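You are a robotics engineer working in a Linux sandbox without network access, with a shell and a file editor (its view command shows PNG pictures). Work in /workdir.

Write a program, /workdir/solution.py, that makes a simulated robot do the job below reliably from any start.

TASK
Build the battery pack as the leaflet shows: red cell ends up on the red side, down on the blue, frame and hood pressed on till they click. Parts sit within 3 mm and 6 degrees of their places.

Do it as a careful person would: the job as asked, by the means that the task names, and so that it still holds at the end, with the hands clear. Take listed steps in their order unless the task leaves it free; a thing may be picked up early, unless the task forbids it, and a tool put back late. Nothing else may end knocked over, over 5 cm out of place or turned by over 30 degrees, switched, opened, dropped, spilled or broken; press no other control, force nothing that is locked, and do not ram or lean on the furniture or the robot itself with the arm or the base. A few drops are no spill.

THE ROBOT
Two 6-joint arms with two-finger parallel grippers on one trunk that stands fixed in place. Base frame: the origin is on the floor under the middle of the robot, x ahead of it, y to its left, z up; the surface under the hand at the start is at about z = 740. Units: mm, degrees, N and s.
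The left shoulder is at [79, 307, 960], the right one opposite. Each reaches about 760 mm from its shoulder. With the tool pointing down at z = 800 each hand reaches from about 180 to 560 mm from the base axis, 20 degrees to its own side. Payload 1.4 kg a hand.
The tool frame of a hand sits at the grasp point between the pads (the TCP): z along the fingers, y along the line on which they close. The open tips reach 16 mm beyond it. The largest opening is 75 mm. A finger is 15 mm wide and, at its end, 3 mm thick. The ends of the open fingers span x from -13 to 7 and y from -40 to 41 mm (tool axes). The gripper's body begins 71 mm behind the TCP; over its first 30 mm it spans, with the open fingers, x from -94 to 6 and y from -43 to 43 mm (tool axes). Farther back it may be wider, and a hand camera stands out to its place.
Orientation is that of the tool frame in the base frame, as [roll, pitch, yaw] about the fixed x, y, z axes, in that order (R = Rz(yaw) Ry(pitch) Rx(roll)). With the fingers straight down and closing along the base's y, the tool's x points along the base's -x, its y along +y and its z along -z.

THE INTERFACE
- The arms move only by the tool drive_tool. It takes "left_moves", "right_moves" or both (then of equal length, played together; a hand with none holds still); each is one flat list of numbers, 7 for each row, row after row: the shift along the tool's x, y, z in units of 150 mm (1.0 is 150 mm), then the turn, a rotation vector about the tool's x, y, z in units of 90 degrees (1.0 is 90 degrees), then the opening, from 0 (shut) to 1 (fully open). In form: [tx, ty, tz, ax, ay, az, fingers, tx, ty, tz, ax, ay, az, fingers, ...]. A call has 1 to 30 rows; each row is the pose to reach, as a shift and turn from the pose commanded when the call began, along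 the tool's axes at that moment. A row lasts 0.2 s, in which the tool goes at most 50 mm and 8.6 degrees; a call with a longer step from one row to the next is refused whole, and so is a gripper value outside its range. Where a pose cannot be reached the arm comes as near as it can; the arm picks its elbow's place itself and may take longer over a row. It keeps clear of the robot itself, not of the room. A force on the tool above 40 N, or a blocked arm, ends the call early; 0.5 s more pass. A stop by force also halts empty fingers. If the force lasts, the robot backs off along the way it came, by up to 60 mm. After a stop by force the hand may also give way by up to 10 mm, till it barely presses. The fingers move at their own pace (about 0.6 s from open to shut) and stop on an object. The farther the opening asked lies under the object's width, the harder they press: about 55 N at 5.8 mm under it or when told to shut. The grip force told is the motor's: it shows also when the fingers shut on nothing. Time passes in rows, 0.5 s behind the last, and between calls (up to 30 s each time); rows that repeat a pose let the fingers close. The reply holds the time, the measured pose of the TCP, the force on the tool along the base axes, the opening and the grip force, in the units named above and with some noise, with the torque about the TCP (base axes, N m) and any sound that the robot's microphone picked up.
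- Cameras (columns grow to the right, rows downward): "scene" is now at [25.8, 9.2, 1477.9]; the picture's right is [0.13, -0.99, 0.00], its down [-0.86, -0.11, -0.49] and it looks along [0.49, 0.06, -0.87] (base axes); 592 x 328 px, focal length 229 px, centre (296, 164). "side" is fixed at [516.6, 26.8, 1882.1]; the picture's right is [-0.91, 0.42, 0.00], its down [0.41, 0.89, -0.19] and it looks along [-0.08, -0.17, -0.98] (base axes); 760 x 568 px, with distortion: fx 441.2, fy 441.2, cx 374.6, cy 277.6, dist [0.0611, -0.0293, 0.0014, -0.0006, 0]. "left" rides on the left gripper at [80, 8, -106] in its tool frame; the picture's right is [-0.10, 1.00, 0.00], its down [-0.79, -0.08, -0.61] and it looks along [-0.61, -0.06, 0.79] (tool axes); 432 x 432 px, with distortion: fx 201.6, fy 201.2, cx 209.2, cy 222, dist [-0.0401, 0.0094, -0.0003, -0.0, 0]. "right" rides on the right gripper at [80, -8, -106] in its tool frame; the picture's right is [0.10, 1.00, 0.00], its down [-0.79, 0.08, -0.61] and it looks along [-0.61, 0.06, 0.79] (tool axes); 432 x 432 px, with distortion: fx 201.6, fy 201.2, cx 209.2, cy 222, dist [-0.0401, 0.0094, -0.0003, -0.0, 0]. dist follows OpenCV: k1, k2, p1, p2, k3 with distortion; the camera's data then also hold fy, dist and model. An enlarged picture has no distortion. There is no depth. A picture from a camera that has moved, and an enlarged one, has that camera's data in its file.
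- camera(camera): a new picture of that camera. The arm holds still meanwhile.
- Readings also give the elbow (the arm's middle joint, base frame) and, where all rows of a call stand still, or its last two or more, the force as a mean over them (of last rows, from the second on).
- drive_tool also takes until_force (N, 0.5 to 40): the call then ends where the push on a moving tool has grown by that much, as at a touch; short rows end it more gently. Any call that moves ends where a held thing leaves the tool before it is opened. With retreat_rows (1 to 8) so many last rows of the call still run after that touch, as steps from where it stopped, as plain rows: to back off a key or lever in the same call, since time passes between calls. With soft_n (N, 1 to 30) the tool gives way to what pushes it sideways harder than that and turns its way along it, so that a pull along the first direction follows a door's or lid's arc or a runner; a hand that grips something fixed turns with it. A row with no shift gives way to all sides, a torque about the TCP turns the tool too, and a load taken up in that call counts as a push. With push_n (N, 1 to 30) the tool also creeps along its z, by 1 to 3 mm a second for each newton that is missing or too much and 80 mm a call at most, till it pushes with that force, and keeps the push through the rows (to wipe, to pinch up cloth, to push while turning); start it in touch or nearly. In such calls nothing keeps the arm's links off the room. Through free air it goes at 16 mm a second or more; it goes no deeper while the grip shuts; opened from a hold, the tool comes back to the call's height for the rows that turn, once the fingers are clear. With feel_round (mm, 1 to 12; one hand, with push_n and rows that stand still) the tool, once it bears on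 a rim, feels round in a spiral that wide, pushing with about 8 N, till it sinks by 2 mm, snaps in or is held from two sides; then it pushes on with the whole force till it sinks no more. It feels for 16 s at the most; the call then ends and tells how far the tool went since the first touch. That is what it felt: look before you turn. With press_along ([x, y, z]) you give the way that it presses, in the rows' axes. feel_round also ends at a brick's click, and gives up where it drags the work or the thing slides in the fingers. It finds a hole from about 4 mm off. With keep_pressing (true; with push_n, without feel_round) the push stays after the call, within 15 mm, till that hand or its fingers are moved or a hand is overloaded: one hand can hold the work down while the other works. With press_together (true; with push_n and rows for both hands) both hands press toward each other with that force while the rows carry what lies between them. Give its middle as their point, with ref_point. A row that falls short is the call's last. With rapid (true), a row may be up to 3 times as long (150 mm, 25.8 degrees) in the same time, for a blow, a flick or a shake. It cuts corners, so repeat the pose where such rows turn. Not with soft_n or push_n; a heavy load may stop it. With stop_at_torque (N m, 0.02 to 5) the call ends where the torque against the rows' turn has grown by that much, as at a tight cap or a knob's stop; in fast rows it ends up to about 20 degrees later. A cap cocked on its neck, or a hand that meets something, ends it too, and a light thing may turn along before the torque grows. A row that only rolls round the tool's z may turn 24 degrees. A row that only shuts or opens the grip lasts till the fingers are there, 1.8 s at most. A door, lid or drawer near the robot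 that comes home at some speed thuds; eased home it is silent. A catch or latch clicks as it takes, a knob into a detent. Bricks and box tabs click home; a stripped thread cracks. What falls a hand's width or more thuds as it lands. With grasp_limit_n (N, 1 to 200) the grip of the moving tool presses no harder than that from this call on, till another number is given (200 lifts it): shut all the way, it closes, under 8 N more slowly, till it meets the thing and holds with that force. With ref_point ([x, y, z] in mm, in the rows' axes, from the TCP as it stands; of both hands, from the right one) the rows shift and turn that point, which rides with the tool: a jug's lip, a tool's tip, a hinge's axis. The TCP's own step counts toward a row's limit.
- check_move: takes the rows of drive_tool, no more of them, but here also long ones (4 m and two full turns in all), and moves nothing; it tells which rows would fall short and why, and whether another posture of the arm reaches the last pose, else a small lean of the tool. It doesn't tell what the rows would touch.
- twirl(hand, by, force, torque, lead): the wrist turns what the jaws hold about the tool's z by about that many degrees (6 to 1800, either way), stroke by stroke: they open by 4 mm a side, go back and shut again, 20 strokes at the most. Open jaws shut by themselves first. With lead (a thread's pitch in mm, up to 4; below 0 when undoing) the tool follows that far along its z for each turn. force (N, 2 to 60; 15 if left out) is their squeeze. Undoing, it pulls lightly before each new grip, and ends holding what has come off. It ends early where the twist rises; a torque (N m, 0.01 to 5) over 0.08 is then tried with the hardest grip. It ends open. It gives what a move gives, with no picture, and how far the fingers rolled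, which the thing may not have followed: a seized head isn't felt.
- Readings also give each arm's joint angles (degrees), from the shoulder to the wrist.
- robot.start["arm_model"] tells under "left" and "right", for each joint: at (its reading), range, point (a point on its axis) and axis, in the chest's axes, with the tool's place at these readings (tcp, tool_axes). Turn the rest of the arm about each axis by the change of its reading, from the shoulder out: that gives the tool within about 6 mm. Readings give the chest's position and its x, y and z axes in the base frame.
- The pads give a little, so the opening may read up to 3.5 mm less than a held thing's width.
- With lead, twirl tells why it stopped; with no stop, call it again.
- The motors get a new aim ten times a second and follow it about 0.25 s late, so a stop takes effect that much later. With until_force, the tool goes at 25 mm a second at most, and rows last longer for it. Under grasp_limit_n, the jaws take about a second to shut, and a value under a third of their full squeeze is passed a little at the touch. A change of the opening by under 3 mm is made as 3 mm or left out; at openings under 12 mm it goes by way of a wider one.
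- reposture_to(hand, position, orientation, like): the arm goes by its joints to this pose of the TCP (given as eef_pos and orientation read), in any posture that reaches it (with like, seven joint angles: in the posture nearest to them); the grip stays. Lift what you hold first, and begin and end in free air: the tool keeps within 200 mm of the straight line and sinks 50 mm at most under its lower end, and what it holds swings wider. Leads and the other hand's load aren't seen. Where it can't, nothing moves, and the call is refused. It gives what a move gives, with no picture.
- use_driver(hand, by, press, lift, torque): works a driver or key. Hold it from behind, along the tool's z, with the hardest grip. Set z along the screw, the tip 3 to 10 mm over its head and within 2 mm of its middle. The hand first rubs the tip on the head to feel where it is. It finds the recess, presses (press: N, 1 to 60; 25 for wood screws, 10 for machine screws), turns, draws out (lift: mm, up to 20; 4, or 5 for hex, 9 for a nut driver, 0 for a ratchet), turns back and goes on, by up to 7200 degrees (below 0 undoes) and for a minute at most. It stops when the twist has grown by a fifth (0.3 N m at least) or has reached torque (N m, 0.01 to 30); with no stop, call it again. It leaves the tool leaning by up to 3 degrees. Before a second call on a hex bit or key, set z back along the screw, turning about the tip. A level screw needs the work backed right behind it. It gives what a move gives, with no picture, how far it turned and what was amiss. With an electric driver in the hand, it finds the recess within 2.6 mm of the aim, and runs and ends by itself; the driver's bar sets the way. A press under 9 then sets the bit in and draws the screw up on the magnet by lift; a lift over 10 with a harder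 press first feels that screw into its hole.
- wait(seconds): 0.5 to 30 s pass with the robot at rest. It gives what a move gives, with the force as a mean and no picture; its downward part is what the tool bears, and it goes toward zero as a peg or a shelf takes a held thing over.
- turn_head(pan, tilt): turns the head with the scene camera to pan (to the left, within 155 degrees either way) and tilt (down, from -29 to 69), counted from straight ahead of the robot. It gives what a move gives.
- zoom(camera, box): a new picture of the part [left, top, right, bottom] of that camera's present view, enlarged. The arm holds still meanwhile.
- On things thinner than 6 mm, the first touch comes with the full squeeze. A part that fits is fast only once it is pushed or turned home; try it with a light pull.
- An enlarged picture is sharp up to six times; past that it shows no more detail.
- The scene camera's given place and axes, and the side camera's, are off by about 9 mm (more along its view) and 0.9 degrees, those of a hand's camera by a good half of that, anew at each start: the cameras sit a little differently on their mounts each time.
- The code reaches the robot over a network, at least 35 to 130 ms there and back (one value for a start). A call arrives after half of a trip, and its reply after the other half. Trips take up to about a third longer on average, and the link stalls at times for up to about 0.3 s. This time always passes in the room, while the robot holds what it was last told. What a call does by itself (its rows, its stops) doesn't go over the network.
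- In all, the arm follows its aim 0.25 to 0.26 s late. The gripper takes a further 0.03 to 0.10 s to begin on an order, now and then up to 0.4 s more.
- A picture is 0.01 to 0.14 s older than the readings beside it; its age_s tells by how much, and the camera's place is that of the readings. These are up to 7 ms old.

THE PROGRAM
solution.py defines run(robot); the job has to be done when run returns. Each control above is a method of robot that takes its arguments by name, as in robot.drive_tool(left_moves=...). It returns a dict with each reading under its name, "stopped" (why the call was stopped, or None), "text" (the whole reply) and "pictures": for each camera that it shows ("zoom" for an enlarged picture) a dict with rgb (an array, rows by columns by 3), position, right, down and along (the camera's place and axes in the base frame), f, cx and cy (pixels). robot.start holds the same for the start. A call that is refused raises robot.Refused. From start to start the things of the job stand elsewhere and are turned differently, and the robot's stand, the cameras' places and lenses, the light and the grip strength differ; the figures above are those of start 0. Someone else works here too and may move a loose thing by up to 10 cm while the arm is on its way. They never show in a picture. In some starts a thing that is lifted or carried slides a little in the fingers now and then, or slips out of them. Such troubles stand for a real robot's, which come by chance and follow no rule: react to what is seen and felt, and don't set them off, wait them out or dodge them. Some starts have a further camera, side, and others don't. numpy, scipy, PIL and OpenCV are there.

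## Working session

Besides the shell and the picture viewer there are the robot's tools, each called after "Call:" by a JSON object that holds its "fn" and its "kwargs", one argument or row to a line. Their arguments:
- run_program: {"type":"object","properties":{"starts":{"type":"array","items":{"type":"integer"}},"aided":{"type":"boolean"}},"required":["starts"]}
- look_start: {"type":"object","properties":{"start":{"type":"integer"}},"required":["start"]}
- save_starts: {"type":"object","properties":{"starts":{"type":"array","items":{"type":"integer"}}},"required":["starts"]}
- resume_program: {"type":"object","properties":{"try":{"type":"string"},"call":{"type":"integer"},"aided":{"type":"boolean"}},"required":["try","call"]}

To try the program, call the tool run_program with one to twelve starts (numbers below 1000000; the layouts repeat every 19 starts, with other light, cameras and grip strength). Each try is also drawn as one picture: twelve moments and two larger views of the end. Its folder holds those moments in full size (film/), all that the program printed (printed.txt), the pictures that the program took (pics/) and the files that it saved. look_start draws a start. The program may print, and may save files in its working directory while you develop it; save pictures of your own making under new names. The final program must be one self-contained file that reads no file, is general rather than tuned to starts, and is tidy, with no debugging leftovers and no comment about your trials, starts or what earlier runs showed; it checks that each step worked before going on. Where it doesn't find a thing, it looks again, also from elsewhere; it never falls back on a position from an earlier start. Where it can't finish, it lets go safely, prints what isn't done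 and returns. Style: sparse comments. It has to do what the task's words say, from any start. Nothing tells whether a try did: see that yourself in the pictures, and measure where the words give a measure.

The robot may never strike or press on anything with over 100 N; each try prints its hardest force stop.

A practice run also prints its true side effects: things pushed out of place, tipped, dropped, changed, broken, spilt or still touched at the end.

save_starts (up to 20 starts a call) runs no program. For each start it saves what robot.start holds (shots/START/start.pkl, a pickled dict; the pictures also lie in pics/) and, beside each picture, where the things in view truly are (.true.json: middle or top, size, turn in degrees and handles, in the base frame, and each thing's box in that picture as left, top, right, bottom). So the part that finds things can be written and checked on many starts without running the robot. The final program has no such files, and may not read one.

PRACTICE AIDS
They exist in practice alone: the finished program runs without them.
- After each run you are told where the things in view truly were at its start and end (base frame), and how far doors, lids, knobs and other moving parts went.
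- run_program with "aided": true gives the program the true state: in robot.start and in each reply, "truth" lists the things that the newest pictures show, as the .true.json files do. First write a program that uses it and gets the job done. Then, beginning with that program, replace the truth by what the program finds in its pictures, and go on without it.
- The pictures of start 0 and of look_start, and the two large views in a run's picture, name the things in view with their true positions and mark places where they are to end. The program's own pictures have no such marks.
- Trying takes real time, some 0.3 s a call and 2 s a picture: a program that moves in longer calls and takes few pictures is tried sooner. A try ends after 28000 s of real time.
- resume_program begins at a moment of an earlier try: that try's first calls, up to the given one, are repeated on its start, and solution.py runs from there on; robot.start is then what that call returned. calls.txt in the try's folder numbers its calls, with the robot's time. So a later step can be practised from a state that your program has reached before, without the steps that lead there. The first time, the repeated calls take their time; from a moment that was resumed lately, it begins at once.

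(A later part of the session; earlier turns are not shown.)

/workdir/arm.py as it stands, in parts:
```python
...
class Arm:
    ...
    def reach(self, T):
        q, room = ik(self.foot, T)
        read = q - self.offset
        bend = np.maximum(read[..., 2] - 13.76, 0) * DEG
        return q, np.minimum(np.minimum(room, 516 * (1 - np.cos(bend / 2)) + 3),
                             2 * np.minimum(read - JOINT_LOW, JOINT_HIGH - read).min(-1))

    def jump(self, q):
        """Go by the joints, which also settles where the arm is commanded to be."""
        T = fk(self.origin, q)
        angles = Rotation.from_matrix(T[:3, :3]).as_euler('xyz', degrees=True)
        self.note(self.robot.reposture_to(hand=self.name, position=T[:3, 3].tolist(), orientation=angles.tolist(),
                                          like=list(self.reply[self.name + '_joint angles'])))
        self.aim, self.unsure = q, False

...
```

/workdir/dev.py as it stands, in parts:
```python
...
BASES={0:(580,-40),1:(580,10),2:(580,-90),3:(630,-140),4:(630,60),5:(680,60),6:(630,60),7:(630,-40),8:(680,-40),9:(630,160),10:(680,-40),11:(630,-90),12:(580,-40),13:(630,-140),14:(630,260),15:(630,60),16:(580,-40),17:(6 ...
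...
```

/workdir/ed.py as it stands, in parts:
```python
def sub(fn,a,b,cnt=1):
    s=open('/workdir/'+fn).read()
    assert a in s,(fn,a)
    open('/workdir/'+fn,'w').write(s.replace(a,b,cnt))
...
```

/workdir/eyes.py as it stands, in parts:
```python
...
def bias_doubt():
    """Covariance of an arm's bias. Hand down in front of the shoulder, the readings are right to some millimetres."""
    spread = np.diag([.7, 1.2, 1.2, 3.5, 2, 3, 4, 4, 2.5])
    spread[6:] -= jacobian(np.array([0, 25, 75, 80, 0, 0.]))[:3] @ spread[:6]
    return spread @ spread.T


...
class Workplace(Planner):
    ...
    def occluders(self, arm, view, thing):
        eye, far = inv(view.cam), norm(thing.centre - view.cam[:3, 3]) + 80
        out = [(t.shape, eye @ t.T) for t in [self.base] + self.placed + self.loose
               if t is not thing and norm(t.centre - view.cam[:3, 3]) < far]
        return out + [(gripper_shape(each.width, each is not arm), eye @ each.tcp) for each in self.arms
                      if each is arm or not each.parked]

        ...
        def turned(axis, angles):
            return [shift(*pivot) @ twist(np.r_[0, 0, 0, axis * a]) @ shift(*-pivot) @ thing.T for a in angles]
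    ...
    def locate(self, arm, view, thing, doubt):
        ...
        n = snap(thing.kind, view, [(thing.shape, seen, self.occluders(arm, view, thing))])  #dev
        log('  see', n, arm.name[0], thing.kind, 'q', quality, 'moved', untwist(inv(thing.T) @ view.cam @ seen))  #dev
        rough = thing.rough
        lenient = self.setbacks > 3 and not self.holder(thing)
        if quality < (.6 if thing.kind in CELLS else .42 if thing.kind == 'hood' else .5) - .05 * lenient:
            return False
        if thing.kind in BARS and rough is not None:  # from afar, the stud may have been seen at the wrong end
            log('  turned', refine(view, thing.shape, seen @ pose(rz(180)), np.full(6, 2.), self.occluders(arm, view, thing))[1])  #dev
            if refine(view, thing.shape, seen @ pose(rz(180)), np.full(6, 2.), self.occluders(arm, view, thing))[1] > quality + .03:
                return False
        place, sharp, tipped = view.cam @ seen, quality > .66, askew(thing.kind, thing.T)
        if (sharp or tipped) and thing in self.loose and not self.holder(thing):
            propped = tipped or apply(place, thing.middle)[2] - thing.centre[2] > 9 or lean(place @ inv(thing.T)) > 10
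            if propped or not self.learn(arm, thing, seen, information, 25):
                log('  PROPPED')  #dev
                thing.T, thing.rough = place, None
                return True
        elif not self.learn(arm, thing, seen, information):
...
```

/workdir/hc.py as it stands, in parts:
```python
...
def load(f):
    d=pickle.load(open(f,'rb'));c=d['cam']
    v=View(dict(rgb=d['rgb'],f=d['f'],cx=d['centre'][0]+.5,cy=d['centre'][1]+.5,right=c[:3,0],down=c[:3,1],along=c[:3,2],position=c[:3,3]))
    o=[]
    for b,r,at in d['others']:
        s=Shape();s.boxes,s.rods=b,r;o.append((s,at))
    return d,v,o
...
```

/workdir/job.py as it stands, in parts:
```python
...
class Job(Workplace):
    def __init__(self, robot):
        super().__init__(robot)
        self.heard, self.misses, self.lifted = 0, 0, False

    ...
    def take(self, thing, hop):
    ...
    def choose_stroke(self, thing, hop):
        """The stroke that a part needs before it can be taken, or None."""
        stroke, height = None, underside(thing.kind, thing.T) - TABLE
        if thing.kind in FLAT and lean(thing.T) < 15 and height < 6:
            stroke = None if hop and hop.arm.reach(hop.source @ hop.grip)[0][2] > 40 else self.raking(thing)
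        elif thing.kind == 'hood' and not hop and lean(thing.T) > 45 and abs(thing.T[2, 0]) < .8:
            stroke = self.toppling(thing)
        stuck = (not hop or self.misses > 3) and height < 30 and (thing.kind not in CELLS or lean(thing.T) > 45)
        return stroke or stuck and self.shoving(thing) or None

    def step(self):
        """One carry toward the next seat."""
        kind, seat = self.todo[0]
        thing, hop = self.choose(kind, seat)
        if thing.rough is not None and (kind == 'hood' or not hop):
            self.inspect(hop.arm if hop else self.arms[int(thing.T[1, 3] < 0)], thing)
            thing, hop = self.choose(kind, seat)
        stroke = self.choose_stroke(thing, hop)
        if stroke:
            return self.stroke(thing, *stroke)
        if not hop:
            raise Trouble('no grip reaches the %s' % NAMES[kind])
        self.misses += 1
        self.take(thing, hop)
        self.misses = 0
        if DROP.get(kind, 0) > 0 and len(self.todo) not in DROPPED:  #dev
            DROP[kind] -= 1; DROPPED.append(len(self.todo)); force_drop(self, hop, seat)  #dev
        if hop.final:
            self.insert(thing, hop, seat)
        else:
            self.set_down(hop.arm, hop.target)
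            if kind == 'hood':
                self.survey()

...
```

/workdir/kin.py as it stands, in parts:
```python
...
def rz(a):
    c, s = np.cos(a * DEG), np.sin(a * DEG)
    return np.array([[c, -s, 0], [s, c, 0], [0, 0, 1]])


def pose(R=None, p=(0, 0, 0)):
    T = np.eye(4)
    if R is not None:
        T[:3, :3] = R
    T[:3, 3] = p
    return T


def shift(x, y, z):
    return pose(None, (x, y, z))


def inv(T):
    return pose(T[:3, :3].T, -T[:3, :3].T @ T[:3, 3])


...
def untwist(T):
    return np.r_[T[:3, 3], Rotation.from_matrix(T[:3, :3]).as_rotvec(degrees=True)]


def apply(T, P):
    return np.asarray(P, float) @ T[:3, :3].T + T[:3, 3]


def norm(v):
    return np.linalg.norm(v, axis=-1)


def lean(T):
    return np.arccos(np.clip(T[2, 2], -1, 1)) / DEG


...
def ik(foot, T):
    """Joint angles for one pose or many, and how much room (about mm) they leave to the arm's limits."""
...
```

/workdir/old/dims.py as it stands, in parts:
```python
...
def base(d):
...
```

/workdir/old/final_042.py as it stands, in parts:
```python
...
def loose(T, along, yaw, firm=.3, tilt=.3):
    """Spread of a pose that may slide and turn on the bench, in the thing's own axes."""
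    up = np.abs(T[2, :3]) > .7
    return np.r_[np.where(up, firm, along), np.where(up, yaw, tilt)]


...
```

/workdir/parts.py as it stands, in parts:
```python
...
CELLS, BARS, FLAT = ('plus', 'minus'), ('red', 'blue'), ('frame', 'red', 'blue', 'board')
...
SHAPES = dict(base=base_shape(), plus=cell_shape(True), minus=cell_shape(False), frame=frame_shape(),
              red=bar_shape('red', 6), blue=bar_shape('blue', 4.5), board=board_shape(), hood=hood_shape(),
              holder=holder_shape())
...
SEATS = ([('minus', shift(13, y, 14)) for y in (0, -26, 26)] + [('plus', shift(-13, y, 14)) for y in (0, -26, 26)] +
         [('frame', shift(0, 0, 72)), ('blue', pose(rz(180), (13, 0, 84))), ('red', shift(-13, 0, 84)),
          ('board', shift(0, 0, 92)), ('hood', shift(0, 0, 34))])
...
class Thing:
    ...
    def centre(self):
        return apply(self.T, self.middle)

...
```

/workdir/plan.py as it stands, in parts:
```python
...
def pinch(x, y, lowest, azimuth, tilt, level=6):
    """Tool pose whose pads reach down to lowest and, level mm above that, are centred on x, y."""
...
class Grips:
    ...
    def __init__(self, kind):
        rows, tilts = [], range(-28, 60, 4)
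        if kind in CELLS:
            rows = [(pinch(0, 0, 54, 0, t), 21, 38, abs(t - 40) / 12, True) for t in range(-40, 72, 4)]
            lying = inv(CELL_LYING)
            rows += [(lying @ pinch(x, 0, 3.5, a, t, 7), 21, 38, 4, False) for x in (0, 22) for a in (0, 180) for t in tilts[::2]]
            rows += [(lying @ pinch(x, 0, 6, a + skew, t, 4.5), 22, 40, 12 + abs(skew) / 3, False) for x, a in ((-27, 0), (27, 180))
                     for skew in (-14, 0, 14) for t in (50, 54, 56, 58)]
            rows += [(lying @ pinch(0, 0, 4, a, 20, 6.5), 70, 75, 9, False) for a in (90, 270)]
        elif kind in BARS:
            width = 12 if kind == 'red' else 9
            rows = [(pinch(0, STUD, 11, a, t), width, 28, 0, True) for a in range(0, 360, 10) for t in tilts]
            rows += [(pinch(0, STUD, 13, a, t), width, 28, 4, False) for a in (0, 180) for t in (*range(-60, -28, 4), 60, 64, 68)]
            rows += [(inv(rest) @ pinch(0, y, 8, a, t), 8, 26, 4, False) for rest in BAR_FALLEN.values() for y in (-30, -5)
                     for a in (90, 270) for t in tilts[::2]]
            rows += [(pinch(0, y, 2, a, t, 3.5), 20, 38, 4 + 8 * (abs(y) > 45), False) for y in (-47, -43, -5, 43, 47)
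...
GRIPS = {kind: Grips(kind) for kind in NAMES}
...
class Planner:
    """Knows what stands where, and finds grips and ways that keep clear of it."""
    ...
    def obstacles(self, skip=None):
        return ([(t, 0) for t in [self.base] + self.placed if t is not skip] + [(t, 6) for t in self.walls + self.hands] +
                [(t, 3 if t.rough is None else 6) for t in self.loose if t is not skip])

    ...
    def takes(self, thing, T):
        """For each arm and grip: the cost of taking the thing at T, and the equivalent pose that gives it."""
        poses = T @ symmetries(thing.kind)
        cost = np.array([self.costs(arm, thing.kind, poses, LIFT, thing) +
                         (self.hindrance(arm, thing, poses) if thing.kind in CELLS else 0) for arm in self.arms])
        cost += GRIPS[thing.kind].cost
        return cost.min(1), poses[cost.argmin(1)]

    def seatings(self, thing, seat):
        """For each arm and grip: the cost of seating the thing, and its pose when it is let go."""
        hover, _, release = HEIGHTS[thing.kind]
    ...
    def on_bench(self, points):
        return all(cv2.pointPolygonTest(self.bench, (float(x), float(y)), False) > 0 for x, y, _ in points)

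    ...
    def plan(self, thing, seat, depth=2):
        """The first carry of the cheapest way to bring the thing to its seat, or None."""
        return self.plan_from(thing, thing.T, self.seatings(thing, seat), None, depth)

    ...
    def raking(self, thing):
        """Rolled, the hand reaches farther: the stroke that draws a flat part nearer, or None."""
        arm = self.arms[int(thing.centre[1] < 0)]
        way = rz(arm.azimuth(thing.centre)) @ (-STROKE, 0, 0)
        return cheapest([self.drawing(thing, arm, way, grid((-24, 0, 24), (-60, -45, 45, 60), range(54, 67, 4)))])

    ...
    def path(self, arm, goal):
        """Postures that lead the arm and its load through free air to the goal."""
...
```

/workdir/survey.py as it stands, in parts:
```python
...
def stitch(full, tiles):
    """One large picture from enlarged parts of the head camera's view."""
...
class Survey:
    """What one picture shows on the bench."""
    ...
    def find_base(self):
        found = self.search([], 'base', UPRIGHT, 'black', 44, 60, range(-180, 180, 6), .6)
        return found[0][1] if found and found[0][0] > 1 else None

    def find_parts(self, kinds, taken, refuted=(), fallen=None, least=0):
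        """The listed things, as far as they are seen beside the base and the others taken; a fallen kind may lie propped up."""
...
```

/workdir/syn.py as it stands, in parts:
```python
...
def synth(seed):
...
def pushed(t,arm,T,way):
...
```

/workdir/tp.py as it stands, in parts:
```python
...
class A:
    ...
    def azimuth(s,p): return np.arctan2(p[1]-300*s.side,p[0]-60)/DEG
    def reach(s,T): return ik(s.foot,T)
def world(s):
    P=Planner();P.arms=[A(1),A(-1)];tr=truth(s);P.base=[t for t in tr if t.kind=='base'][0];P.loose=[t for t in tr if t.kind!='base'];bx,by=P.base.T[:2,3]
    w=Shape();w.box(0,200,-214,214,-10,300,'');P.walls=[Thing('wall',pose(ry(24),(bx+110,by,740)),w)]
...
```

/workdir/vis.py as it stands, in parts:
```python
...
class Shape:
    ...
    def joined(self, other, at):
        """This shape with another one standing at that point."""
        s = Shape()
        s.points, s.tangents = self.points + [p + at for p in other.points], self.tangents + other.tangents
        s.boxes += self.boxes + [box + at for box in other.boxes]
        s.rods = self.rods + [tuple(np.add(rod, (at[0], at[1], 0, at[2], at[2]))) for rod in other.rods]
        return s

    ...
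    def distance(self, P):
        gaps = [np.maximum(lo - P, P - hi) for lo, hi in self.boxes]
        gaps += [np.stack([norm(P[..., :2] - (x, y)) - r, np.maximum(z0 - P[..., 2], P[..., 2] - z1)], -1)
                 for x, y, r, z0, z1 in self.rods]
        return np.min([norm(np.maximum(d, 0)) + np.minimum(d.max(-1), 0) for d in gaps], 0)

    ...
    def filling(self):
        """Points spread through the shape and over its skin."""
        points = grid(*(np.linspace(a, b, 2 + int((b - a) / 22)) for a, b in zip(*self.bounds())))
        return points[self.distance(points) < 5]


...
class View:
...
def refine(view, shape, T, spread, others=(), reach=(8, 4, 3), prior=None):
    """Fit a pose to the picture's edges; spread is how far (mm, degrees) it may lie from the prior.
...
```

```bash
cd /workdir; ls runs/071_start271 | tr '\n' ' '; ./lg 071_start271 | cut -c1-200 | grep -v "^ servo" | head -60; grep "offset" runs/071_start271/log.txt | sed -n '3p;6p;$p' | cut -c1-130
```

```text
calls.txt film film.png log.txt pics printed.txt s solution.py survey0.pkl survey1.pkl  distrust left [0. 0. 0. 0. 0. 0. 0. 0. 0.] False
 distrust right [0. 0. 0. 0. 0. 0. 0. 0. 0.] False
 truth 0 []
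survey [('holder', [581, 315, 751], 0), ('hood', [368, -347, 773], 89), ('board', [417, 42, 749], 0), ('red', [654, -130, 753], 0), ('blue', [528, -235, 753], 0)]
mount left [-4.62 0.76 4.02 -0.19 -0.2 0.14] 0.78
 see 2 l base q 0.72 moved [12.74 -16.46 13.72 -2.06 -2.38 -0.59]
 see 3 l base q 0.71 moved [2.05 0.25 0.45 -0.36 -0.01 -0.03]
 see 4 l base q 0.72 moved [0.03 -0.69 1.21 -0.06 -0.23 -0.19]
mount right [-0.07 3.88 -5.75 -0.07 -0.14 -0.14] 0.75
 see 6 r base q 0.72 moved [-1.87 17.43 3.1 -1.89 -2.2 3.65]
 see 7 r base q 0.73 moved [0.75 -4.08 2.05 -0.09 0.02 -0.04]
 see 8 r base q 0.76 moved [-1.02 -0.72 -0.98 -0.14 0.31 -0.15]
TAKE blue right stage q [7.09 41.41 99.41 15.26 2.75 6.17] cost 16.81 [586.8]
 see 9 r blue q 0.78 moved [4.4 -3.52 -2.19 0.34 -0.65 0.64]
 turned 0.62
 see 10 r blue q 0.76 moved [2.35 -2.02 -0.33 0.22 -0.59 0.25]
 see 11 r blue q 0.74 moved [0.08 0.11 0.09 0.08 -0.05 0.06]
 gripped 7.40 9
 see 12 r blue q 0.74 moved [-0.29 0.17 -0.08 -0.09 -0.87 0.51]
 see 13 r blue q 0.75 moved [-0.04 -0.09 -0.06 0. -0.11 0.03]
 push 1 moved [0.2 0.2 0.4] clicks 0
 down [-0.75 -1.39 0.55 -0.27 0.22 0.04] 7.40
 see 14 r blue q 0.77 moved [0.06 -0.31 0.74 -0.14 -0.41 0. ]
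TAKE blue left final q [-49.83 57.76 83.77 -13.52 0.14 0.11] cost 5.00 [620.2]
 see 15 l blue q 0.77 moved [4.79 7.77 3.42 0.68 -1.11 0.1 ]
 see 16 l blue q 0.78 moved [0.38 -0.08 0.08 0.23 -0.55 -0.03]
 see 17 l blue q 0.74 moved [-1.51 -2.13 0.14 0.43 0.52 -0.35]
 gripped 7.40 9
 see 18 l blue q 0.71 moved [0.54 0.8 0.4 -0.04 0.31 -0.15]
INSERT blue q [-23.31 64.32 47.53 16.14 -3.49 -2.53] [652.6]
WATCH [-169.49 -235.7 247.46 1. ] [19.94 39.76 60.36 37.64 -24.03 -29.32]
 see 19 r base q 0.74 moved [3.2 2.14 3.8 -0.11 -0.63 0.06]
 see 20 l base q 0.72 moved [3.22 3.09 -1.9 0.43 -0.18 0.17]
 see 21 l blue q 0.74 moved [-4.8 1.47 -1.15 1.05 4.54 -4.24]
 see 22 r base q 0.74 moved [0.03 -0.09 -0.14 -0.14 0. -0.09]
 see 23 r blue q 0.78 moved [-5.73 -5.66 -2.61 0.07 4.8 -4.64]
 SLIP 34.99
TROUBLE the blue bus bar has shifted too far in the fingers [667.9] 
 see 24 l blue q 0.78 moved [-0.39 1.95 0.99 0.22 2.32 -0.05]
 push 1 moved [-0.69 -2.28 0.53] clicks 0
 down [-2.24 2.12 -0.12 0.02 0.81 -0.27] 7.80
 see 25 l blue q 0.76 moved [-0.92 -0.35 0. -0.31 0.01 -0.02]
 distrust left [0.06 0.02 0.02 -0.08 0.09 -0.11 -0.33 0.07 0.41] False
 distrust right [-0.06 -0.06 0.04 0.05 -0.06 -0.04 -0. -0.09 -0.02] False
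 truth 1 []
survey [('holder', [589, 311, 751], 0), ('hood', [377, -342, 773], 89), ('board', [425, 43, 749], 0), ('red', [662, -129, 753], 0), ('blue', [485, 167, 753], 0)]
TAKE blue left final q [-13.04 37.07 134.47 -44.23 22.87 16.54] cost 7.24 [713.3]
 see 26 l blue q 0.74 moved [7.64 -4.53 -1.5 -0.08 -0.16 0.19]
 turned 0.61
 see 27 l blue q 0.75 moved [-0.18 -1.23 -0.07 -0.01 -0.05 0.12]
 see 28 l blue q 0.73 moved [0.48 -0.41 0.44 -0.01 0.82 0.26]
 see 29 l blue q 0.73 moved [0.21 0.76 -0.6 -0.09 -3.14 -0.42]
 see 30 l blue q 0.72 moved [0.57 -0.41 0.43 -0.15 -2.97 -0.02]
 gripped 7.40 9
 see 31 l blue q 0.73 moved [0.38 0. 1.22 -0.13 1.47 0.48]
INSERT blue q [-19.06 62.36 54.31 7.73 16.73 11.88] [753.4]
WATCH [-240.1 -163.77 248.26 1. ] [30.43 30.64 75.51 24.99 -2.13 -7.3 ]
 see 32 r base q 0.72 moved [0.7 -0.36 -0.16 -0.08 0.1 -0.22]
 see 33 l base q 0.72 moved [5.57 -4.29 5.42 0.04 -1.35 -0.36]
 see 34 l blue q 0.80 moved [-0.74 0.21 -0.23 0.22 -1.21 -1.02]
      offset [-0.06  0.36  0.43  2.47 -1.21 -0.02 10.77 -3.19  2.  ] at [681.4   58.84 740.21] left [-0.17 -0.01  0.15 -0.03 -0.07
      offset [-0.41  0.01  0.13  0.66 -1.98  3.47  4.79 -7.13 -0.26] at [681.2   61.34 740.21] left [-0.03 -0.05  0.04 -0.05  0.05
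      offset [-0.66 -0.28  0.82  0.24 -2.13  3.61  4.56 -7.14 -0.1 ] at [681.94  60.05 740.21] left [-0.56 -0.42  0.51 -0.09 -0.  
```

```bash
cd /workdir; cat survey.py; ls runs/070_start271/pics | head -40 | tr '\n' ' '; cat runs/070_start271/pics/00[12]*.json | head -c 900
```

```text
from parts import *  #dev


def stitch(full, tiles):
    """One large picture from enlarged parts of the head camera's view."""
    f = tiles[0]['f']
    k = f / full['f']
    size = tuple(np.round(np.array(full['rgb'].shape[1::-1]) * k).astype(int))
    coarse = cv2.resize(full['rgb'], size, interpolation=cv2.INTER_LINEAR)
    out, cx, cy = coarse.copy(), full['cx'] * k, full['cy'] * k
    for tile in tiles:
        s = f / tile['f']
        M = np.array([[s, 0, cx - tile['cx'] * s], [0, s, cy - tile['cy'] * s]])
        ok = cv2.warpAffine(np.full(tile['rgb'].shape[:2], 255, np.uint8), M, size) == 255
        part = cv2.warpAffine(tile['rgb'], M, size)[ok].astype(np.float32)
        gain = np.median((coarse[ok] + np.float32(1)) / (part + 1), axis=0)
        out[ok] = np.clip(part * gain, coarse[ok] * ramp(part, 240, 252), 255)  # a part may be overexposed by itself
    return dict(full, rgb=out, f=f, cx=cx, cy=cy)


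def spread_out(spots, yaws, rest):
    poses = np.tile([pose(rz(a), (0, 0, TABLE)) @ rest for a in yaws], (len(spots), 1, 1, 1))
    poses[..., :2, 3] += np.asarray(spots)[:, None]
    return poses.reshape(-1, 4, 4)


def leeway(kind, T):
    """Spread of a pose that may slide and turn on the bench, in the thing's own axes."""
    up = np.abs(T[2, :3]) > .7
    return np.full(6, 6.) if askew(kind, T) else np.r_[np.where(up, .3, 6), np.where(up, 6, .3)]


def family(kind):
    return 'cell' if kind in CELLS else kind


class Survey:
    """What one picture shows on the bench."""
    STEP = 4.
    # kind, way of resting, colour, height of that colour, size, turns to try, least score, colours if not the shape's
    SOUGHT = [('holder', UPRIGHT, 'yellow', 22, 90, range(0, 180, 4), .55),
              ('frame', UPRIGHT, 'white', 12, 60, range(0, 180, 4), .5),
              ('board', UPRIGHT, 'green', 3, 50, range(0, 360, 6), .45),
              ('red', UPRIGHT, 'red', 8, 50, range(0, 360, 4), .55),
              ('blue', UPRIGHT, 'blue', 8, 50, range(0, 360, 4), .55),
              ('hood', HOOD_LYING, 'clear', 32, 70, range(0, 360, 10), .5),
              ('hood', UPRIGHT, 'clear', 42, 70, range(0, 180, 10), .5),
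              ('hood', HOOD_ON_END, 'clear', 54, 70, range(0, 360, 10), .5),
              ('hood', HOOD_ON_HANDLE, 'clear', 52, 70, range(0, 360, 10), .5),
              ('plus', UPRIGHT, 'green', 30, 20, [0], .55),
              ('minus', UPRIGHT, 'green', 45, 20, [0], .5),
              ('plus', CELL_LYING, 'green', 12, 30, range(0, 360, 10), .55, lying_cell_colours())]
    SOUGHT += [(kind, rest, kind, 16, 40, range(0, 360, 4), .55, fallen_bar_colours(kind, up))
               for kind in BARS for up, rest in BAR_FALLEN.items()]

    def __init__(self, view, bench=None):
        self.view, self.eye = view, inv(view.cam)
        xs, ys = np.arange(130, 900, self.STEP), np.arange(-800, 820, self.STEP)
        self.xy = grid(xs, ys, 0)[:, :2].reshape(len(xs), -1, 2)
        shown = self.plan(view.img, 0)
        middle = (np.abs(self.xy - (400, 0)) < (170, 400)).all(2) & shown.any(2)
        self.maps = view.colours(np.median(shown[middle], axis=0))
        self.bench = bench
        if bench is None:
            self.find_bench()

    def find_bench(self):
        bare = cv2.morphologyEx((self.plan(self.maps['bench'], 0) > .5).astype(np.uint8), cv2.MORPH_OPEN, np.ones((5, 5)))
        label = cv2.connectedComponents(bare, connectivity=4)[1]
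        largest = label == np.bincount(label[label > 0]).argmax()
        self.walls = self.find_leaflet() + self.find_bins()
        hull = cv2.convexHull(cv2.findNonZero(largest.astype(np.uint8)))
        self.bench = cv2.fillConvexPoly(np.zeros_like(bare), hull, 1) > 0
        for wall in self.walls:
            self.bench &= ~self.covered(wall, 0)

    def plan(self, img, z):
        """The picture as a plan of the level z over the bench."""
        uv = self.view.pixel(apply(self.eye, np.dstack([self.xy, np.full(self.xy.shape[:2], TABLE + z)])))
        return (self.view.sample(img, uv).T * self.view.inside(uv, 0).T).T

    def covered(self, thing, z):
        X = np.c_[self.xy.reshape(-1, 2), np.full(self.xy[..., 0].size, TABLE + z)]
        eye = self.view.cam[:3, 3]
        beyond = eye + (X - eye) * (eye[2] - TABLE + 9) / (eye[2] - TABLE - z)
        back = inv(thing.T)
        return thing.shape.hides(apply(back, eye), apply(back, beyond), 2).reshape(self.xy.shape[:2])

    def blobs(self, colour, least):
        mask = cv2.morphologyEx((self.plan(self.maps[colour], 0) > .4).astype(np.uint8), cv2.MORPH_CLOSE, np.ones((3, 3)))
        n, label, stats, _ = cv2.connectedComponentsWithStats(mask)
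        return [self.xy[label == i] for i in range(1, n) if stats[i, 4] * self.STEP ** 2 > least]

    def find_leaflet(self):
        found = [b for b in self.blobs('white', 7000) if b[:, 0].max() > 880 and abs(b[:, 1].mean()) < 450]
        if not found:
            return []
        blob = max(found, key=len)
        foot = np.array([(blob[blob[:, 1] == y, 0].min(), y) for y in np.unique(blob[:, 1])])
        slope, x0 = max(((s, x - s * y) for s in np.arange(-.3, .3, .01) for x, y in foot[::6]),
                        key=lambda line: (np.abs(foot[:, 0] - line[0] * foot[:, 1] - line[1]) < 5).sum())
        ys = foot[np.abs(foot[:, 0] - slope * foot[:, 1] - x0) < 7, 1]
        middle, half = (ys.min() + ys.max()) / 2, max(np.ptp(ys) / 2, 420 - np.ptp(ys) / 2) + 4
        s = Shape()
        s.box(0, 200, -half, half, -10, 300, '')
        return [Thing('wall', pose(rz(-np.arctan(slope) / DEG) @ ry(24), (x0 + slope * middle, middle, TABLE)), s)]

    def find_bins(self):
        walls = []
        for side in (-1, 1):
            found = [b for b in self.blobs('blue', 4000) if side * b[:, 1].mean() > 250]
            if found:
                blob = np.vstack(found)
                x, y = np.percentile(blob[:, 0], .5) - 4, side * (np.percentile(side * blob[:, 1], 1) - 4)
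                s = Shape()
                for back, top in ((0, 85), (20, 175), (120, 240)):
                    s.box(0, 500, side * back, side * 350, 0, top, '')
                walls.append(Thing('wall', shift(x, y, TABLE), s))
        return walls

    def search(self, taken, kind, rest, colour, height, size, yaws, least, colours=None):
        """The best places for one way that a part can rest, each with its score."""
        colours, k = colours or SHAPES[kind], int(size / self.STEP) | 1
        level = self.plan(self.maps[colour], height)
        dense = cv2.blur(level, (k, k)) * self.bench * (cv2.blur(level, (31, 31)) < (.4 if kind in CELLS else 2))
        for other in taken:
            if other.kind not in ('holder', 'hood') or other.kind == kind:
                dense = dense * ~self.covered(Thing(other.kind, other.T, other.shape.above(20 * (other.kind == 'base'))), height)
        peak = (dense > .08) & (dense > (.35 if kind in CELLS else .75) * cv2.dilate(dense, np.ones((k, k))))
        spots = self.xy[peak][np.argsort(-dense[peak])[:1500]]
        if not len(spots):
            return []
        poses, found = spread_out(spots, yaws, rest), []
        score = np.concatenate([painted(self.view, self.maps, colours, self.eye @ poses[i:i + 1000])
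                                for i in range(0, len(poses), 1000)])
        spots, turn = np.repeat(spots, len(yaws), 0), np.arange(len(score)) % len(yaws)
        for _ in range(12 if kind in CELLS else 1):
            if score.max() < least:
                break
            near = norm(spots - spots[score.argmax()]) < size * .7
            starts = [poses[np.where(near & sector, score, -1).argmax()]
                      for sector in ([turn // 3 == j for j in range(len(yaws) // 3)] if kind == 'hood' else [True])]
            starts += [starts[0] @ pose(rz(180))] if kind in BARS and lean(rest) < 60 else []
            part = self.view.around(np.vstack([apply(T, SHAPES[kind].corners()) for T in starts]))
            part = part.tinted() if kind == 'hood' else part
            for T in starts:
                found.append(self.fit(part, kind, T, colours))
                found += [self.fit(part, kind, perch, colours, bonus) for perch, bonus in self.perches(Thing(kind, T), taken)]
            score[near] = -1
        tipped = askew(kind, rest)
        return [(score - .05 * tipped, thing) for score, thing in found if askew(kind, thing.T) == tipped]

    def perches(self, thing, supports):
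        """Where else along its line of sight a thing may rest: on the holder, the hood or the base's plate."""
        ray = self.view.cam[:3, 3] - thing.centre
        for support in supports:
            top = 10 if support.kind == 'base' else apply(support.T, support.shape.corners())[:, 2].max() - TABLE
            pocket = support.kind == 'holder' and thing.kind in CELLS and lean(thing.T) < 45
            step = ray * (4 if pocket else top) / ray[2]
            under = apply(inv(support.T), np.r_[(thing.centre + step)[:2], TABLE + top - 1])
            if support.kind in ('holder', 'hood', 'base') and support.shape.distance(under) <= 0:
                yield shift(*step) @ thing.T, .1 * (support.kind != 'hood')

    def fit(self, view, kind, rest, colours, bonus=0):
        shape = SHAPES[kind]

        def lowered(T):
            """Moved along the line of sight to the level that it was sought at."""
            ray = apply(T, np.mean(shape.bounds(), 0))
            return shift(*ray * (underside(kind, rest) - underside(kind, self.view.cam @ T)) / (self.view.cam[2, :3] @ ray)) @ T
        T = lowered(slide(view, shape, [self.eye @ rest], 14 if kind == 'hood' else 6))
        T, quality, _ = refine(view, shape, T, leeway(kind, rest), reach=(6, 4, 3))
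        T = lowered(T)
        thing = Thing(kind, self.view.cam @ T)
        thing.note = (quality, painted(self.view, self.maps, colours, T[None])[0])  #dev
        score = quality + min(1, painted(self.view, self.maps, colours, T[None])[0]) + bonus
        return score * (quality > (.45 if kind in CELLS else .25)), thing

    def find_base(self):
        found = self.search([], 'base', UPRIGHT, 'black', 44, 60, range(-180, 180, 6), .6)
        return found[0][1] if found and found[0][0] > 1 else None

    def find_parts(self, kinds, taken, refuted=(), fallen=None, least=0):
        """The listed things, as far as they are seen beside the base and the others taken; a fallen kind may lie propped up."""
        self.all = []  #dev
        found, sought = [], list(self.SOUGHT)
        for kind, rest, colour, height, *more in self.SOUGHT:
            if family(kind) == family(fallen) and rest is LOWEST[kind]:
                sought += [(kind, tipped, colour, height + 10, *more) for tipped in propped_up(kind)]
        for group in ({'holder'}, {'hood'}, {'cell', *FLAT}):
            wanted, chosen = [family(kind) for kind in kinds if family(kind) in group], []
            candidates = [(score - .15 * sum(thing.is_like(t) for t in refuted), thing)
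                          for how in sought if family(how[0]) in wanted for score, thing in self.search(taken + found, *how)]
            self.all += candidates  #dev
            for score, thing in sorted(candidates, key=lambda c: -c[0]):
                needed = max(least - .12 * (thing.kind == 'hood'), dict(cell=1.2, holder=.8).get(family(thing.kind), 1.1))
                claimed = ((np.abs(apply(inv(taken[0].T), thing.centre)[:2]) < (36, 60)).all() or
                           any(family(t.kind) == family(thing.kind) and norm(t.centre - thing.centre) < 19 for t in taken) or
                           any(self.overlap(thing, rival) for rival in chosen))
                if score > needed and family(thing.kind) in wanted and not claimed:
                    wanted.remove(family(thing.kind))
                    chosen.append(thing)
            found += chosen
        return found

    def overlap(self, thing, other):
        back, eye = inv(other.T), self.view.cam[:3, 3]
        return other.shape.hides(apply(back, eye), apply(back, [eye + (thing.centre - eye) * 1.2]), 0)[0]
000_left.json 000_left.png 000_right.json 000_right.png 000_scene.json 000_scene.png 000_side.json 000_side.png 004_scene.json 004_scene.png 005_zoom.json 005_zoom.png 006_zoom.json 006_zoom.png 007_zoom.json 007_zoom.png 008_zoom.json 008_zoom.png 009_zoom.json 009_zoom.png 010_zoom.json 010_zoom.png 011_zoom.json 011_zoom.png 012_zoom.json 012_zoom.png 017_zoom.json 017_zoom.png 020_zoom.json 020_zoom.png 022_zoom.json 022_zoom.png 026_zoom.json 026_zoom.png 034_zoom.json 034_zoom.png 037_zoom.json 037_zoom.png 039_zoom.json 039_zoom.png cat: 'runs/070_start271/pics/00[12]*.json': No such file or directory
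```

```bash
cd /workdir; cat runs/070_start271/pics/005_zoom.json; echo; cat > off.py <<'E'
# offline survey from the pictures of a final run
import sys,json,glob,os
from PIL import Image
from tp import *
def pic(f):
    d=json.load(open(f[:-4]+'.json'));d['rgb']=np.array(Image.open(f).convert('RGB'));return d
def head(run,call):
    fs=[f for f in sorted(glob.glob('runs/%s/pics/*.png'%run)) if int(os.path.basename(f)[:3])>=call]
    full=pic(fs[0]);tiles=[]
    for f in fs[1:]:
        if int(os.path.basename(f)[:3])!=call+len(tiles)+1: break
        tiles.append(pic(f))
    return View(stitch(full,tiles))
def state(run,first,later,nseat):
    S=Survey(head(run,first));P=Planner();P.arms=[A(1),A(-1)];P.base=S.find_base();P.walls=S.walls;P.bench=cv2.convexHull(S.xy[S.bench].astype(np.float32))
    for kind,seat in SEATS[:nseat]: P.base.shape=P.base.shape.joined(SHAPES[kind],seat[:3,3])
    P.loose=Survey(head(run,later)).find_parts([k for k,_ in SEATS[nseat:]]+['holder'],[P.base]) if later!=first else S.find_parts([k for k,_ in SEATS]+['holder'],[P.base])
    return P
if __name__=='__main__':
    P=state('070_start271',4,4,7)
    print(P.base.T[:3,3],[(w.T[:3,3].round(),untwist(w.T)[3:].round()) for w in P.walls],P.bench.reshape(-1,2).tolist())
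    print([(t.kind,t.centre.round().tolist(),int(lean(t.T))) for t in P.loose])
    P.loose=[t for t in P.loose if t.kind not in CELLS+('frame',)]
    t=[t for t in P.loose if t.kind=='blue'][0];seat=SEATS[7][1]
    put=P.seatings(t,seat)[0];print('put',np.isfinite(put).sum(1),put.min(1));take=P.takes(t,t.T)[0];print('take',np.isfinite(take).sum(1),take.min(1))
    h=P.plan(t,seat);print(h and (h.arm.name,h.final,h.cost,h.target[:3,3]))
E
python3 off.py
```

```text
{"position": [33.5, 0.1, 1485.3], "right": [0.0012, -1.0, 0.0], "down": [-0.8182, -0.001, -0.5749], "along": [0.5749, 0.0007, -0.8182], "f": 800.0, "cx": 940.6, "cy": 234.5, "age_s": 0.099}
[677.11  54.34 740.22] [(array([780.,  36., 740.]), array([ 0., 24., -1.])), (array([ 566., -472.,  740.]), array([0., 0., 0.])), (array([566., 576., 740.]), array([0., 0., 0.]))] [[898.0, 568.0], [894.0, 572.0], [562.0, 748.0], [498.0, 752.0], [226.0, 752.0], [222.0, 748.0], [218.0, 740.0], [182.0, 608.0], [166.0, 540.0], [166.0, 428.0], [178.0, -60.0], [186.0, -384.0], [190.0, -532.0], [194.0, -620.0], [198.0, -644.0], [266.0, -648.0], [562.0, -648.0], [894.0, -468.0], [898.0, -464.0]]
[('holder', [581.0, 315.0, 751.0], 0), ('hood', [368.0, -347.0, 773.0], 89), ('board', [417.0, 42.0, 749.0], 0), ('blue', [528.0, -235.0, 753.0], 0), ('red', [654.0, -130.0, 753.0], 0), ('minus', [595.0, 261.0, 779.0], 0), ('minus', [557.0, 321.0, 779.0], 0), ('minus', [617.0, 358.0, 779.0], 0), ('frame', [442.0, -96.0, 749.0], 0), ('plus', [568.0, 73.0, 775.0], 0), ('plus', [485.0, 139.0, 775.0], 0), ('plus', [460.0, 451.0, 775.0], 0)]
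put [9 0] [2.63  inf]
take [  0 437] [ inf 1.21]
('R', False, np.float64(17.634990299484528), array([ 475., -150.,  740.]))
```

```bash
cd /workdir; cat > o271.py <<'E'
from off import *
P=state('070_start271',4,4,7)
P.loose=[t for t in P.loose if t.kind not in CELLS+('frame',)]
t=[t for t in P.loose if t.kind=='blue'][0];seat=SEATS[7][1];t.T=shift(3,7,0)@t.T;P.base.T=shift(3,6,0)@P.base.T
for dx,dy in ((0,0),(5,-3),(10,-3),(15,-5),(20,-5)):
    P.arms[0].foot=np.array([60+dx,300+dy,960.])
    for depth in (0,2):
        h=P.plan(t,seat,depth)
        if h: break
    print(dx,depth,h and (h.arm.name,h.final,round(h.cost,1),ik(h.arm.foot,h.source@h.grip)[0].round()))
E
python3 o271.py; grep -hE "^TAKE (blue|red|board|frame) .* (final|stage)" runs/0{53,54,64,65,66,67,68}_*/log.txt | sed 's/\[ */[/' | awk '{q=$8+0; if (q<46) print}' | cut -c1-110
```

```text
0 0 ('L', True, np.float64(19.1), array([-50.,  84.,  31.,   8.,  -0.,  -0.]))
5 0 ('L', True, np.float64(10.1), array([-50.,  81.,  38.,   5.,  -1.,  -0.]))
10 0 ('L', True, np.float64(8.6), array([-51.,  79.,  41.,   3.,  -1.,  -1.]))
15 0 ('L', True, np.float64(7.4), array([-51.,  77.,  45.,   1.,  -1.,  -1.]))
20 0 ('L', True, np.float64(6.9), array([-51.,  76.,  48.,  -0.,  -1.,  -1.]))
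TAKE red right stage q [9.02 76.63 45.36  8.23  7.23  5.96] cost 24.05 [661.9]
TAKE red right stage q [8.7  77.09 44.65  8.56  5.78  4.71] cost 24.34 [896.5]
TAKE red right stage q [8.62 77.18 44.8   8.1   6.05  4.91] cost 25.20 [692.4]
TAKE red right stage q [8.61 76.58 45.41  8.12  5.63  4.59] cost 23.15 [662.2]
TAKE board left final q [-33.26   70.09   44.48   72.36  -29.3  -104.11] cost 8.93 [680.3]
TAKE blue right final q [15.13  73.58  43.93  66.51 -51.78 -94.96] cost 14.41 [425.8]
TAKE board right final q [12.72 72.36 41.98 70.2  37.96 97.66] cost 11.06 [571.6]
TAKE blue right final q [15.06  72.94  43.77  67.8  -51.77 -95.56] cost 16.28 [570.4]
TAKE red right stage q [9.37 77.31 44.4   8.83  6.72  5.59] cost 23.41 [704.2]
TAKE red left stage q [-24.82  64.88  43.23  57.16   2.78 -90.58] cost 33.89 [745.8]
TAKE board right final q [13.12 73.22 40.73 71.95 37.59 99.48] cost 12.10 [587.4]
TAKE red right stage q [8.6  78.61 40.82 12.64  5.66  4.91] cost 25.40 [653.7]
```

```bash
cd /workdir; python3 - <<'E'
from ed import *
sub('plan.py',"""        cost += GRIPS[thing.kind].cost
        return cost.min(1), poses[cost.argmin(1)]
""","""        cost += GRIPS[thing.kind].cost
        if thing.kind in FLAT and not self.daring:
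            cost[np.array([arm.is_stretched(poses[:, None] @ GRIPS[thing.kind].T) for arm in self.arms])] = np.inf
        return cost.min(1), poses[cost.argmin(1)]
""")
sub('arm.py',"""    def jump(self, q):""","""    def is_stretched(self, T):
        return ik(self.foot, T)[0][..., 2] <= 40

    def jump(self, q):""")
sub('tp.py',"""    def reach(s,T): return ik(s.foot,T)
""","""    def reach(s,T): return ik(s.foot,T)
    def is_stretched(s,T): return ik(s.foot,T)[0][...,2]<=40
""")
sub('job.py',"""        if thing.kind in FLAT and lean(thing.T) < 15 and height < 6:
            stroke = None if hop and hop.arm.reach(hop.source @ hop.grip)[0][2] > 40 else self.raking(thing)
""","""        if thing.kind in FLAT and lean(thing.T) < 15 and height < 6 and self.strokes < 5:
            stroke = self.raking(thing) if not hop or hop.arm.is_stretched(hop.source @ hop.grip) else None
""")
sub('job.py',"""        stroke = self.choose_stroke(thing, hop)
        if stroke:
""","""        stroke = self.choose_stroke(thing, hop)
        self.strokes = self.strokes + 1 if stroke else 0
        if stroke:
""")
sub('job.py',"self.heard, self.misses, self.lifted = 0, 0, False","self.heard, self.misses, self.strokes, self.lifted = 0, 0, 0, False")
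sub('plan.py',"""            rows += [(lying @ pinch(x, 0, 6, a + skew, t, 4.5), 22, 40, 12 + abs(skew) / 3, False) for x, a in ((-27, 0), (27, 180))
                     for skew in (-14, 0, 14) for t in (50, 54, 56, 58)]""","""            rows += [(lying @ pinch(x, 0, 6, a + skew, t, 4.5), 22, 40, 12 + abs(skew) / 3, False)
                     for x, a in ((-27, 0), (27, 180)) for skew in (-14, 0, 14) for t in (50, 54, 56, 58)]""")
sub('eyes.py',"""            if refine(view, thing.shape, seen @ pose(rz(180)), np.full(6, 2.), self.occluders(arm, view, thing))[1] > quality + .03:
""","""            turned = refine(view, thing.shape, seen @ pose(rz(180)), np.full(6, 2.), self.occluders(arm, view, thing))
            if turned[1] > quality + .03:
""")
E
python3 o271.py; sed -n 40,62p syn.py; grep -c "rake" runs/054_*/log.txt runs/067_*/log.txt runs/066_*/log.txt | grep -v ":0"
```

```text
0 2 ('R', False, np.float64(17.6), array([  7.,  39., 105.,   8.,   3.,   6.]))
5 2 ('R', False, np.float64(17.0), array([  7.,  39., 105.,   8.,   3.,   6.]))
10 0 ('L', True, np.float64(8.6), array([-51.,  79.,  41.,   3.,  -1.,  -1.]))
15 0 ('L', True, np.float64(7.4), array([-51.,  77.,  45.,   1.,  -1.,  -1.]))
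20 0 ('L', True, np.float64(6.9), array([-51.,  76.,  48.,  -0.,  -1.,  -1.]))
                hops=[(P.plan(t,seat,depth),t) for t in c];hops=[h for h in hops if h[0]]
                if hops: break
            h,t=min(hops,key=lambda h:h[0].cost) if hops else (None,c[0])
            if kind in FLAT and not (h and h.arm.reach(h.source@h.grip)[0][2]>40):
                st=P.raking(t)
                if st: t.T=shift(*st[2]*.8)@t.T;txt+='~';continue
            if not h:
                st=P.shoving(t)
                if st and k<5: t.T=pushed(t,*st);txt+='^';continue
                r=min(norm(t.centre[:2]-(60,300)),norm(t.centre[:2]-(60,-300)))
                txt+='FAIL%s r%d y%d'%(np.round(t.centre[:2]).astype(int),r,np.arctan2(t.T[1,1],t.T[0,1])/DEG);ok=False;break
            txt+=h.arm.name+'T'*int(h.tow)+'!'*bool(P.daring);t.T=h.target
            if h.final: break
            txt+='>'
        P.loose.remove(t);t.T=P.base.T@seat
        if kind in CELLS or kind=='frame': P.base.shape=P.base.shape.joined(t.shape,seat[:3,3])
        else: P.placed.append(t)
        out.append(kind[:2]+':'+txt)
    return ok,' '.join(out)
if __name__=='__main__':
    for seed in range(int(sys.argv[1]),int(sys.argv[2])):
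        t0=time.time();P,s=synth(seed);ok,txt=solve(P)
        print(seed,BASES[s],'%.0fs'%(time.time()-t0),txt,flush=True)
runs/054_start182/log.txt:1
runs/054_start201/log.txt:1
runs/054_start220/log.txt:1
runs/054_start239/log.txt:1
runs/054_start258/log.txt:1
runs/054_start277/log.txt:5
runs/067_start246/log.txt:1
runs/066_start315/log.txt:1
```

```bash
cd /workdir; cat > js.py <<'E'
# js.py MODE A B : the real Job's decisions on true (MODE t) or synthetic (MODE s) layouts with random arm biases
import os,sys,pickle
os.environ['OMP_NUM_THREADS']='1';os.makedirs('/tmp/js',exist_ok=True)
from syn import *
os.chdir('/tmp/js')
import job as J,eyes
J.DROP={};J.keep=lambda j:None
class R: start=pickle.load(open('/workdir/shots/0/start.pkl','rb'))
os.chdir('/workdir')
class Sim(J.Job):
    def inspect(s,a,t): t.rough=None
    def survey(s): pass
    def take(s,t,h):
        s.txt+=h.arm.name[0].upper()+'T'*int(h.tow)+'!'*bool(s.daring)+('(%d)'%h.cost if h.cost>30 else '');s.thing=t;t.rough=None
    def set_down(s,arm,target):
        t=s.thing;t.T=shift(*s.rng.normal(0,2,2),0)@shift(*target[:3,3])@pose(rz(s.rng.normal(0,1.5)))@pose(target[:3,:3]);s.txt+='>'
    def insert(s,t,h,seat):
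        q=ik(h.arm.foot,h.target@h.grip)[0]-h.arm.offset;s.txt+='{%d}'%q[2] if q[2]<33 else ''
        s.loose.remove(t);t.T=s.base.T@seat;s.todo.pop(0);s.txt+=' '
        if t.kind in CELLS or t.kind=='frame': s.base.shape=s.base.shape.joined(t.shape,seat[:3,3])
        else: s.placed.append(t)
    def stroke(s,t,arm,T,way):
        t.rough=None
        if abs(norm(way)-50)<1 and t.kind in FLAT:
            s.txt+='~';pts=apply(t.T,t.shape.filling())
            k=max([0]+[k for k in(.2,.4,.6,.8) if min(o.shape.distance(apply(inv(o.T),pts+way*k)).min() for o,_ in s.obstacles(t))>0]);t.T=shift(*way*k)@t.T
        else: s.txt+='^';t.T=pushed(t,arm,T,way)
def make(mode,seed):
    rng=np.random.default_rng(seed)
    if mode=='s': P,L=synth(seed)
    else:
        L=seed%19;P=world(L)
        if seed>=38:
            t=P.loose[rng.integers(len(P.loose))]
            for _ in range(50):
                d=rng.uniform(-100,100,2);T=shift(*d,0)@t.T;pts=apply(T,t.shape.filling())
                if norm(d)<100 and t.kind not in('minus','holder') and min(norm(T[:2,3]-(60,300)),norm(T[:2,3]-(60,-300)))<720 and min(o.shape.distance(apply(inv(o.T),pts)).min() for o,_ in P.obstacles(t))>15 and P.on_bench(pts): t.T=T;break
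    j=Sim(R);j.rng=rng;j.base,j.loose,j.walls,j.bench,j.txt=P.base,P.loose,P.walls,P.bench,''
    for a in j.arms:
        a.bias=a.trusted=rng.multivariate_normal(np.zeros(9),eyes.bias_doubt())*.8;a.q=eyes.PARK*(a.side,1,1,1,1,1);a.parked=True
    return j,L
def solve(j):
    moves=0
    while j.todo and moves<10:
        n=len(j.todo)
        if not moves: j.txt+=j.todo[0][0][:2]+':'
        try: j.step()
        except J.Trouble as e: j.txt+='[%s]'%e;break
        moves=0 if len(j.todo)<n else moves+1
    return not j.todo
if __name__=='__main__':
    for seed in range(int(sys.argv[2]),int(sys.argv[3])):
        t0=time.time();j,L=make(sys.argv[1],seed);n=len(j.loose);ok=solve(j)
        print(seed,'L%d'%L,BASES[L],n,'ok' if ok else 'FAIL','%.0fs'%(time.time()-t0),j.txt,'' if ok else [a.bias.round(1).tolist() for a in j.arms],flush=True)
E
cat dev.py | head -20; timeout 100 python3 js.py t 0 3
```

```text
import pickle,sys,json,glob,time
from parts import *
from PIL import Image
np.set_printoptions(precision=2,suppress=True,linewidth=200)
BASES={0:(580,-40),1:(580,10),2:(580,-90),3:(630,-140),4:(630,60),5:(680,60),6:(630,60),7:(630,-40),8:(680,-40),9:(630,160),10:(680,-40),11:(630,-90),12:(580,-40),13:(630,-140),14:(630,260),15:(630,60),16:(580,-40),17:(630,10),18:(630,60)}
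def conv(t):
    n,c,y=t['name'],t['centre'],t['yaw'];p=(c[0],c[1],740)
    if 'cell' in n and 'holder' not in n: return Thing('minus',shift(c[0],c[1],744)) if t['tilt']>90 else Thing('plus',shift(*p))
    for k,kind,a in (('holder','holder',90),('frame','frame',90),('red bus','red',90),('blue bus','blue',-90),('board','board',90)):
        if k in n: return Thing(kind,pose(rz(y+a),p))
    if 'hood' in n: return Thing('hood',pose(rz(y-90)@ry(90),(c[0],c[1],772.5))@shift(0,0,-49.5))
def truth(s):
    seen={}
    for f in sorted(glob.glob(f'/workdir/shots/{s%19}/pics/*.true.json')):
        for t in json.load(open(f))['things']: seen[(t['name'],tuple(t['centre']))]=t
    out=[x for x in map(conv,seen.values()) if x]+[Thing('base',shift(*BASES[s%19],740))]
    if not any(t.kind=='holder' for t in out):
        c=[t for t in seen.values() if 'cell' in t['name'] and t['tilt']>90];m=np.mean([t['centre'] for t in c],0);R=rz(c[0]['yaw']+90)
        out.append(Thing('holder',pose(R,(m[0],m[1],740))@shift(-8.3,0,0)))
    return out
0 L0 (580, -40) 12 ok 7s mi:R mi:R mi:L pl:R pl:L pl:L fr:R bl:R re:R bo:R>R ho:RT>R  
1 L1 (580, 10) 12 ok 4s mi:L mi:L mi:L pl:L pl:R pl:L fr:L bl:R re:L bo:R>L ho:R  
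2 L2 (580, -90) 12 ok 4s mi:R mi:R mi:L pl:R pl:L pl:L fr:R bl:R re:R bo:R>R ho:R  
```

```bash
cd /workdir; (timeout 560 python3 js.py t 0 76 > js_a.txt 2>&1 &) ; timeout 560 python3 js.py t 76 152 > js_b.txt 2>&1; sleep 5; wc -l js_a.txt js_b.txt; grep -h -E "FAIL|Error|\^|~~~|>.*>.*>.*>.*>.*>" js_a.txt js_b.txt | cut -c1-330
```

```text
   76 js_a.txt
   76 js_b.txt
  152 total
11 L11 (630, -90) 12 FAIL 5s mi:R mi:R mi:R pl:R pl:R pl:R fr:R bl:R>R re:[no grip reaches the red bus bar] [[-0.2, -1.2, -0.9, -0.1, 2.2, 0.2, -1.5, 8.3, -9.2], [0.5, -1.2, -0.4, 5.0, -0.1, -1.5, 22.1, -0.8, -13.6]]
30 L11 (630, -90) 12 FAIL 3s mi:R mi:R mi:R pl:R pl:R pl:R fr:R bl:R>R re:[no grip reaches the red bus bar] [[-0.1, -0.8, -0.3, -3.8, -3.6, 1.6, -20.7, -6.1, -2.7], [0.1, -0.2, -0.7, -2.7, -0.6, -1.3, -13.0, 2.7, 1.7]]
49 L11 (630, -90) 12 FAIL 3s mi:R mi:R mi:L pl:R pl:L pl:L fr:R bl:R>R re:[no grip reaches the red bus bar] [[-0.1, -1.5, 2.0, 3.3, 0.5, 1.2, 19.3, 0.8, -3.2], [0.2, -1.2, -1.1, -6.1, 1.0, -1.8, -32.0, 6.0, -3.7]]
68 L11 (630, -90) 12 FAIL 4s mi:R mi:R mi:R pl:R pl:R pl:R fr:R bl:R>R re:[no grip reaches the red bus bar] [[-1.1, -1.8, 0.7, -0.6, -0.4, -4.2, 1.9, 13.6, -4.1], [-0.2, 2.1, 0.3, 0.8, 1.5, -0.1, 5.8, 5.3, 16.3]]
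87 L11 (630, -90) 12 FAIL 4s mi:R mi:R mi:R pl:R pl:R pl:L fr:R bl:R>R re:[no grip reaches the red bus bar] [[0.2, -1.6, 0.1, 0.9, 0.3, -3.8, 7.0, -0.2, -6.6], [-0.2, 1.4, 0.6, 0.3, 1.7, 2.6, -0.1, 4.1, 7.9]]
106 L11 (630, -90) 12 FAIL 5s mi:R mi:R mi:R pl:R pl:R pl:R fr:R bl:R>R re:[no grip reaches the red bus bar] [[0.1, 0.1, -0.0, -1.6, -1.2, 1.9, -3.0, -4.3, 4.3], [-0.1, 0.1, 0.8, 4.1, -2.5, -3.1, 22.0, -7.5, -1.6]]
125 L11 (630, -90) 12 FAIL 4s mi:R mi:R mi:R pl:R pl:R pl:R fr:R bl:R>R re:[no grip reaches the red bus bar] [[-0.4, 0.5, -0.3, 0.3, 1.0, 4.8, -5.2, 0.5, 0.2], [-0.0, 0.1, -0.5, 2.5, -0.8, 1.0, 7.3, -3.9, -3.9]]
144 L11 (630, -90) 12 FAIL 4s mi:R mi:R mi:L pl:R pl:R pl:L fr:R bl:R>R re:[no grip reaches the red bus bar] [[-0.2, -1.2, -1.2, 5.1, -0.1, 0.6, 14.0, 0.3, -19.1], [0.4, -0.7, -0.1, 2.2, -1.9, -4.0, 9.2, -9.7, -10.2]]
```

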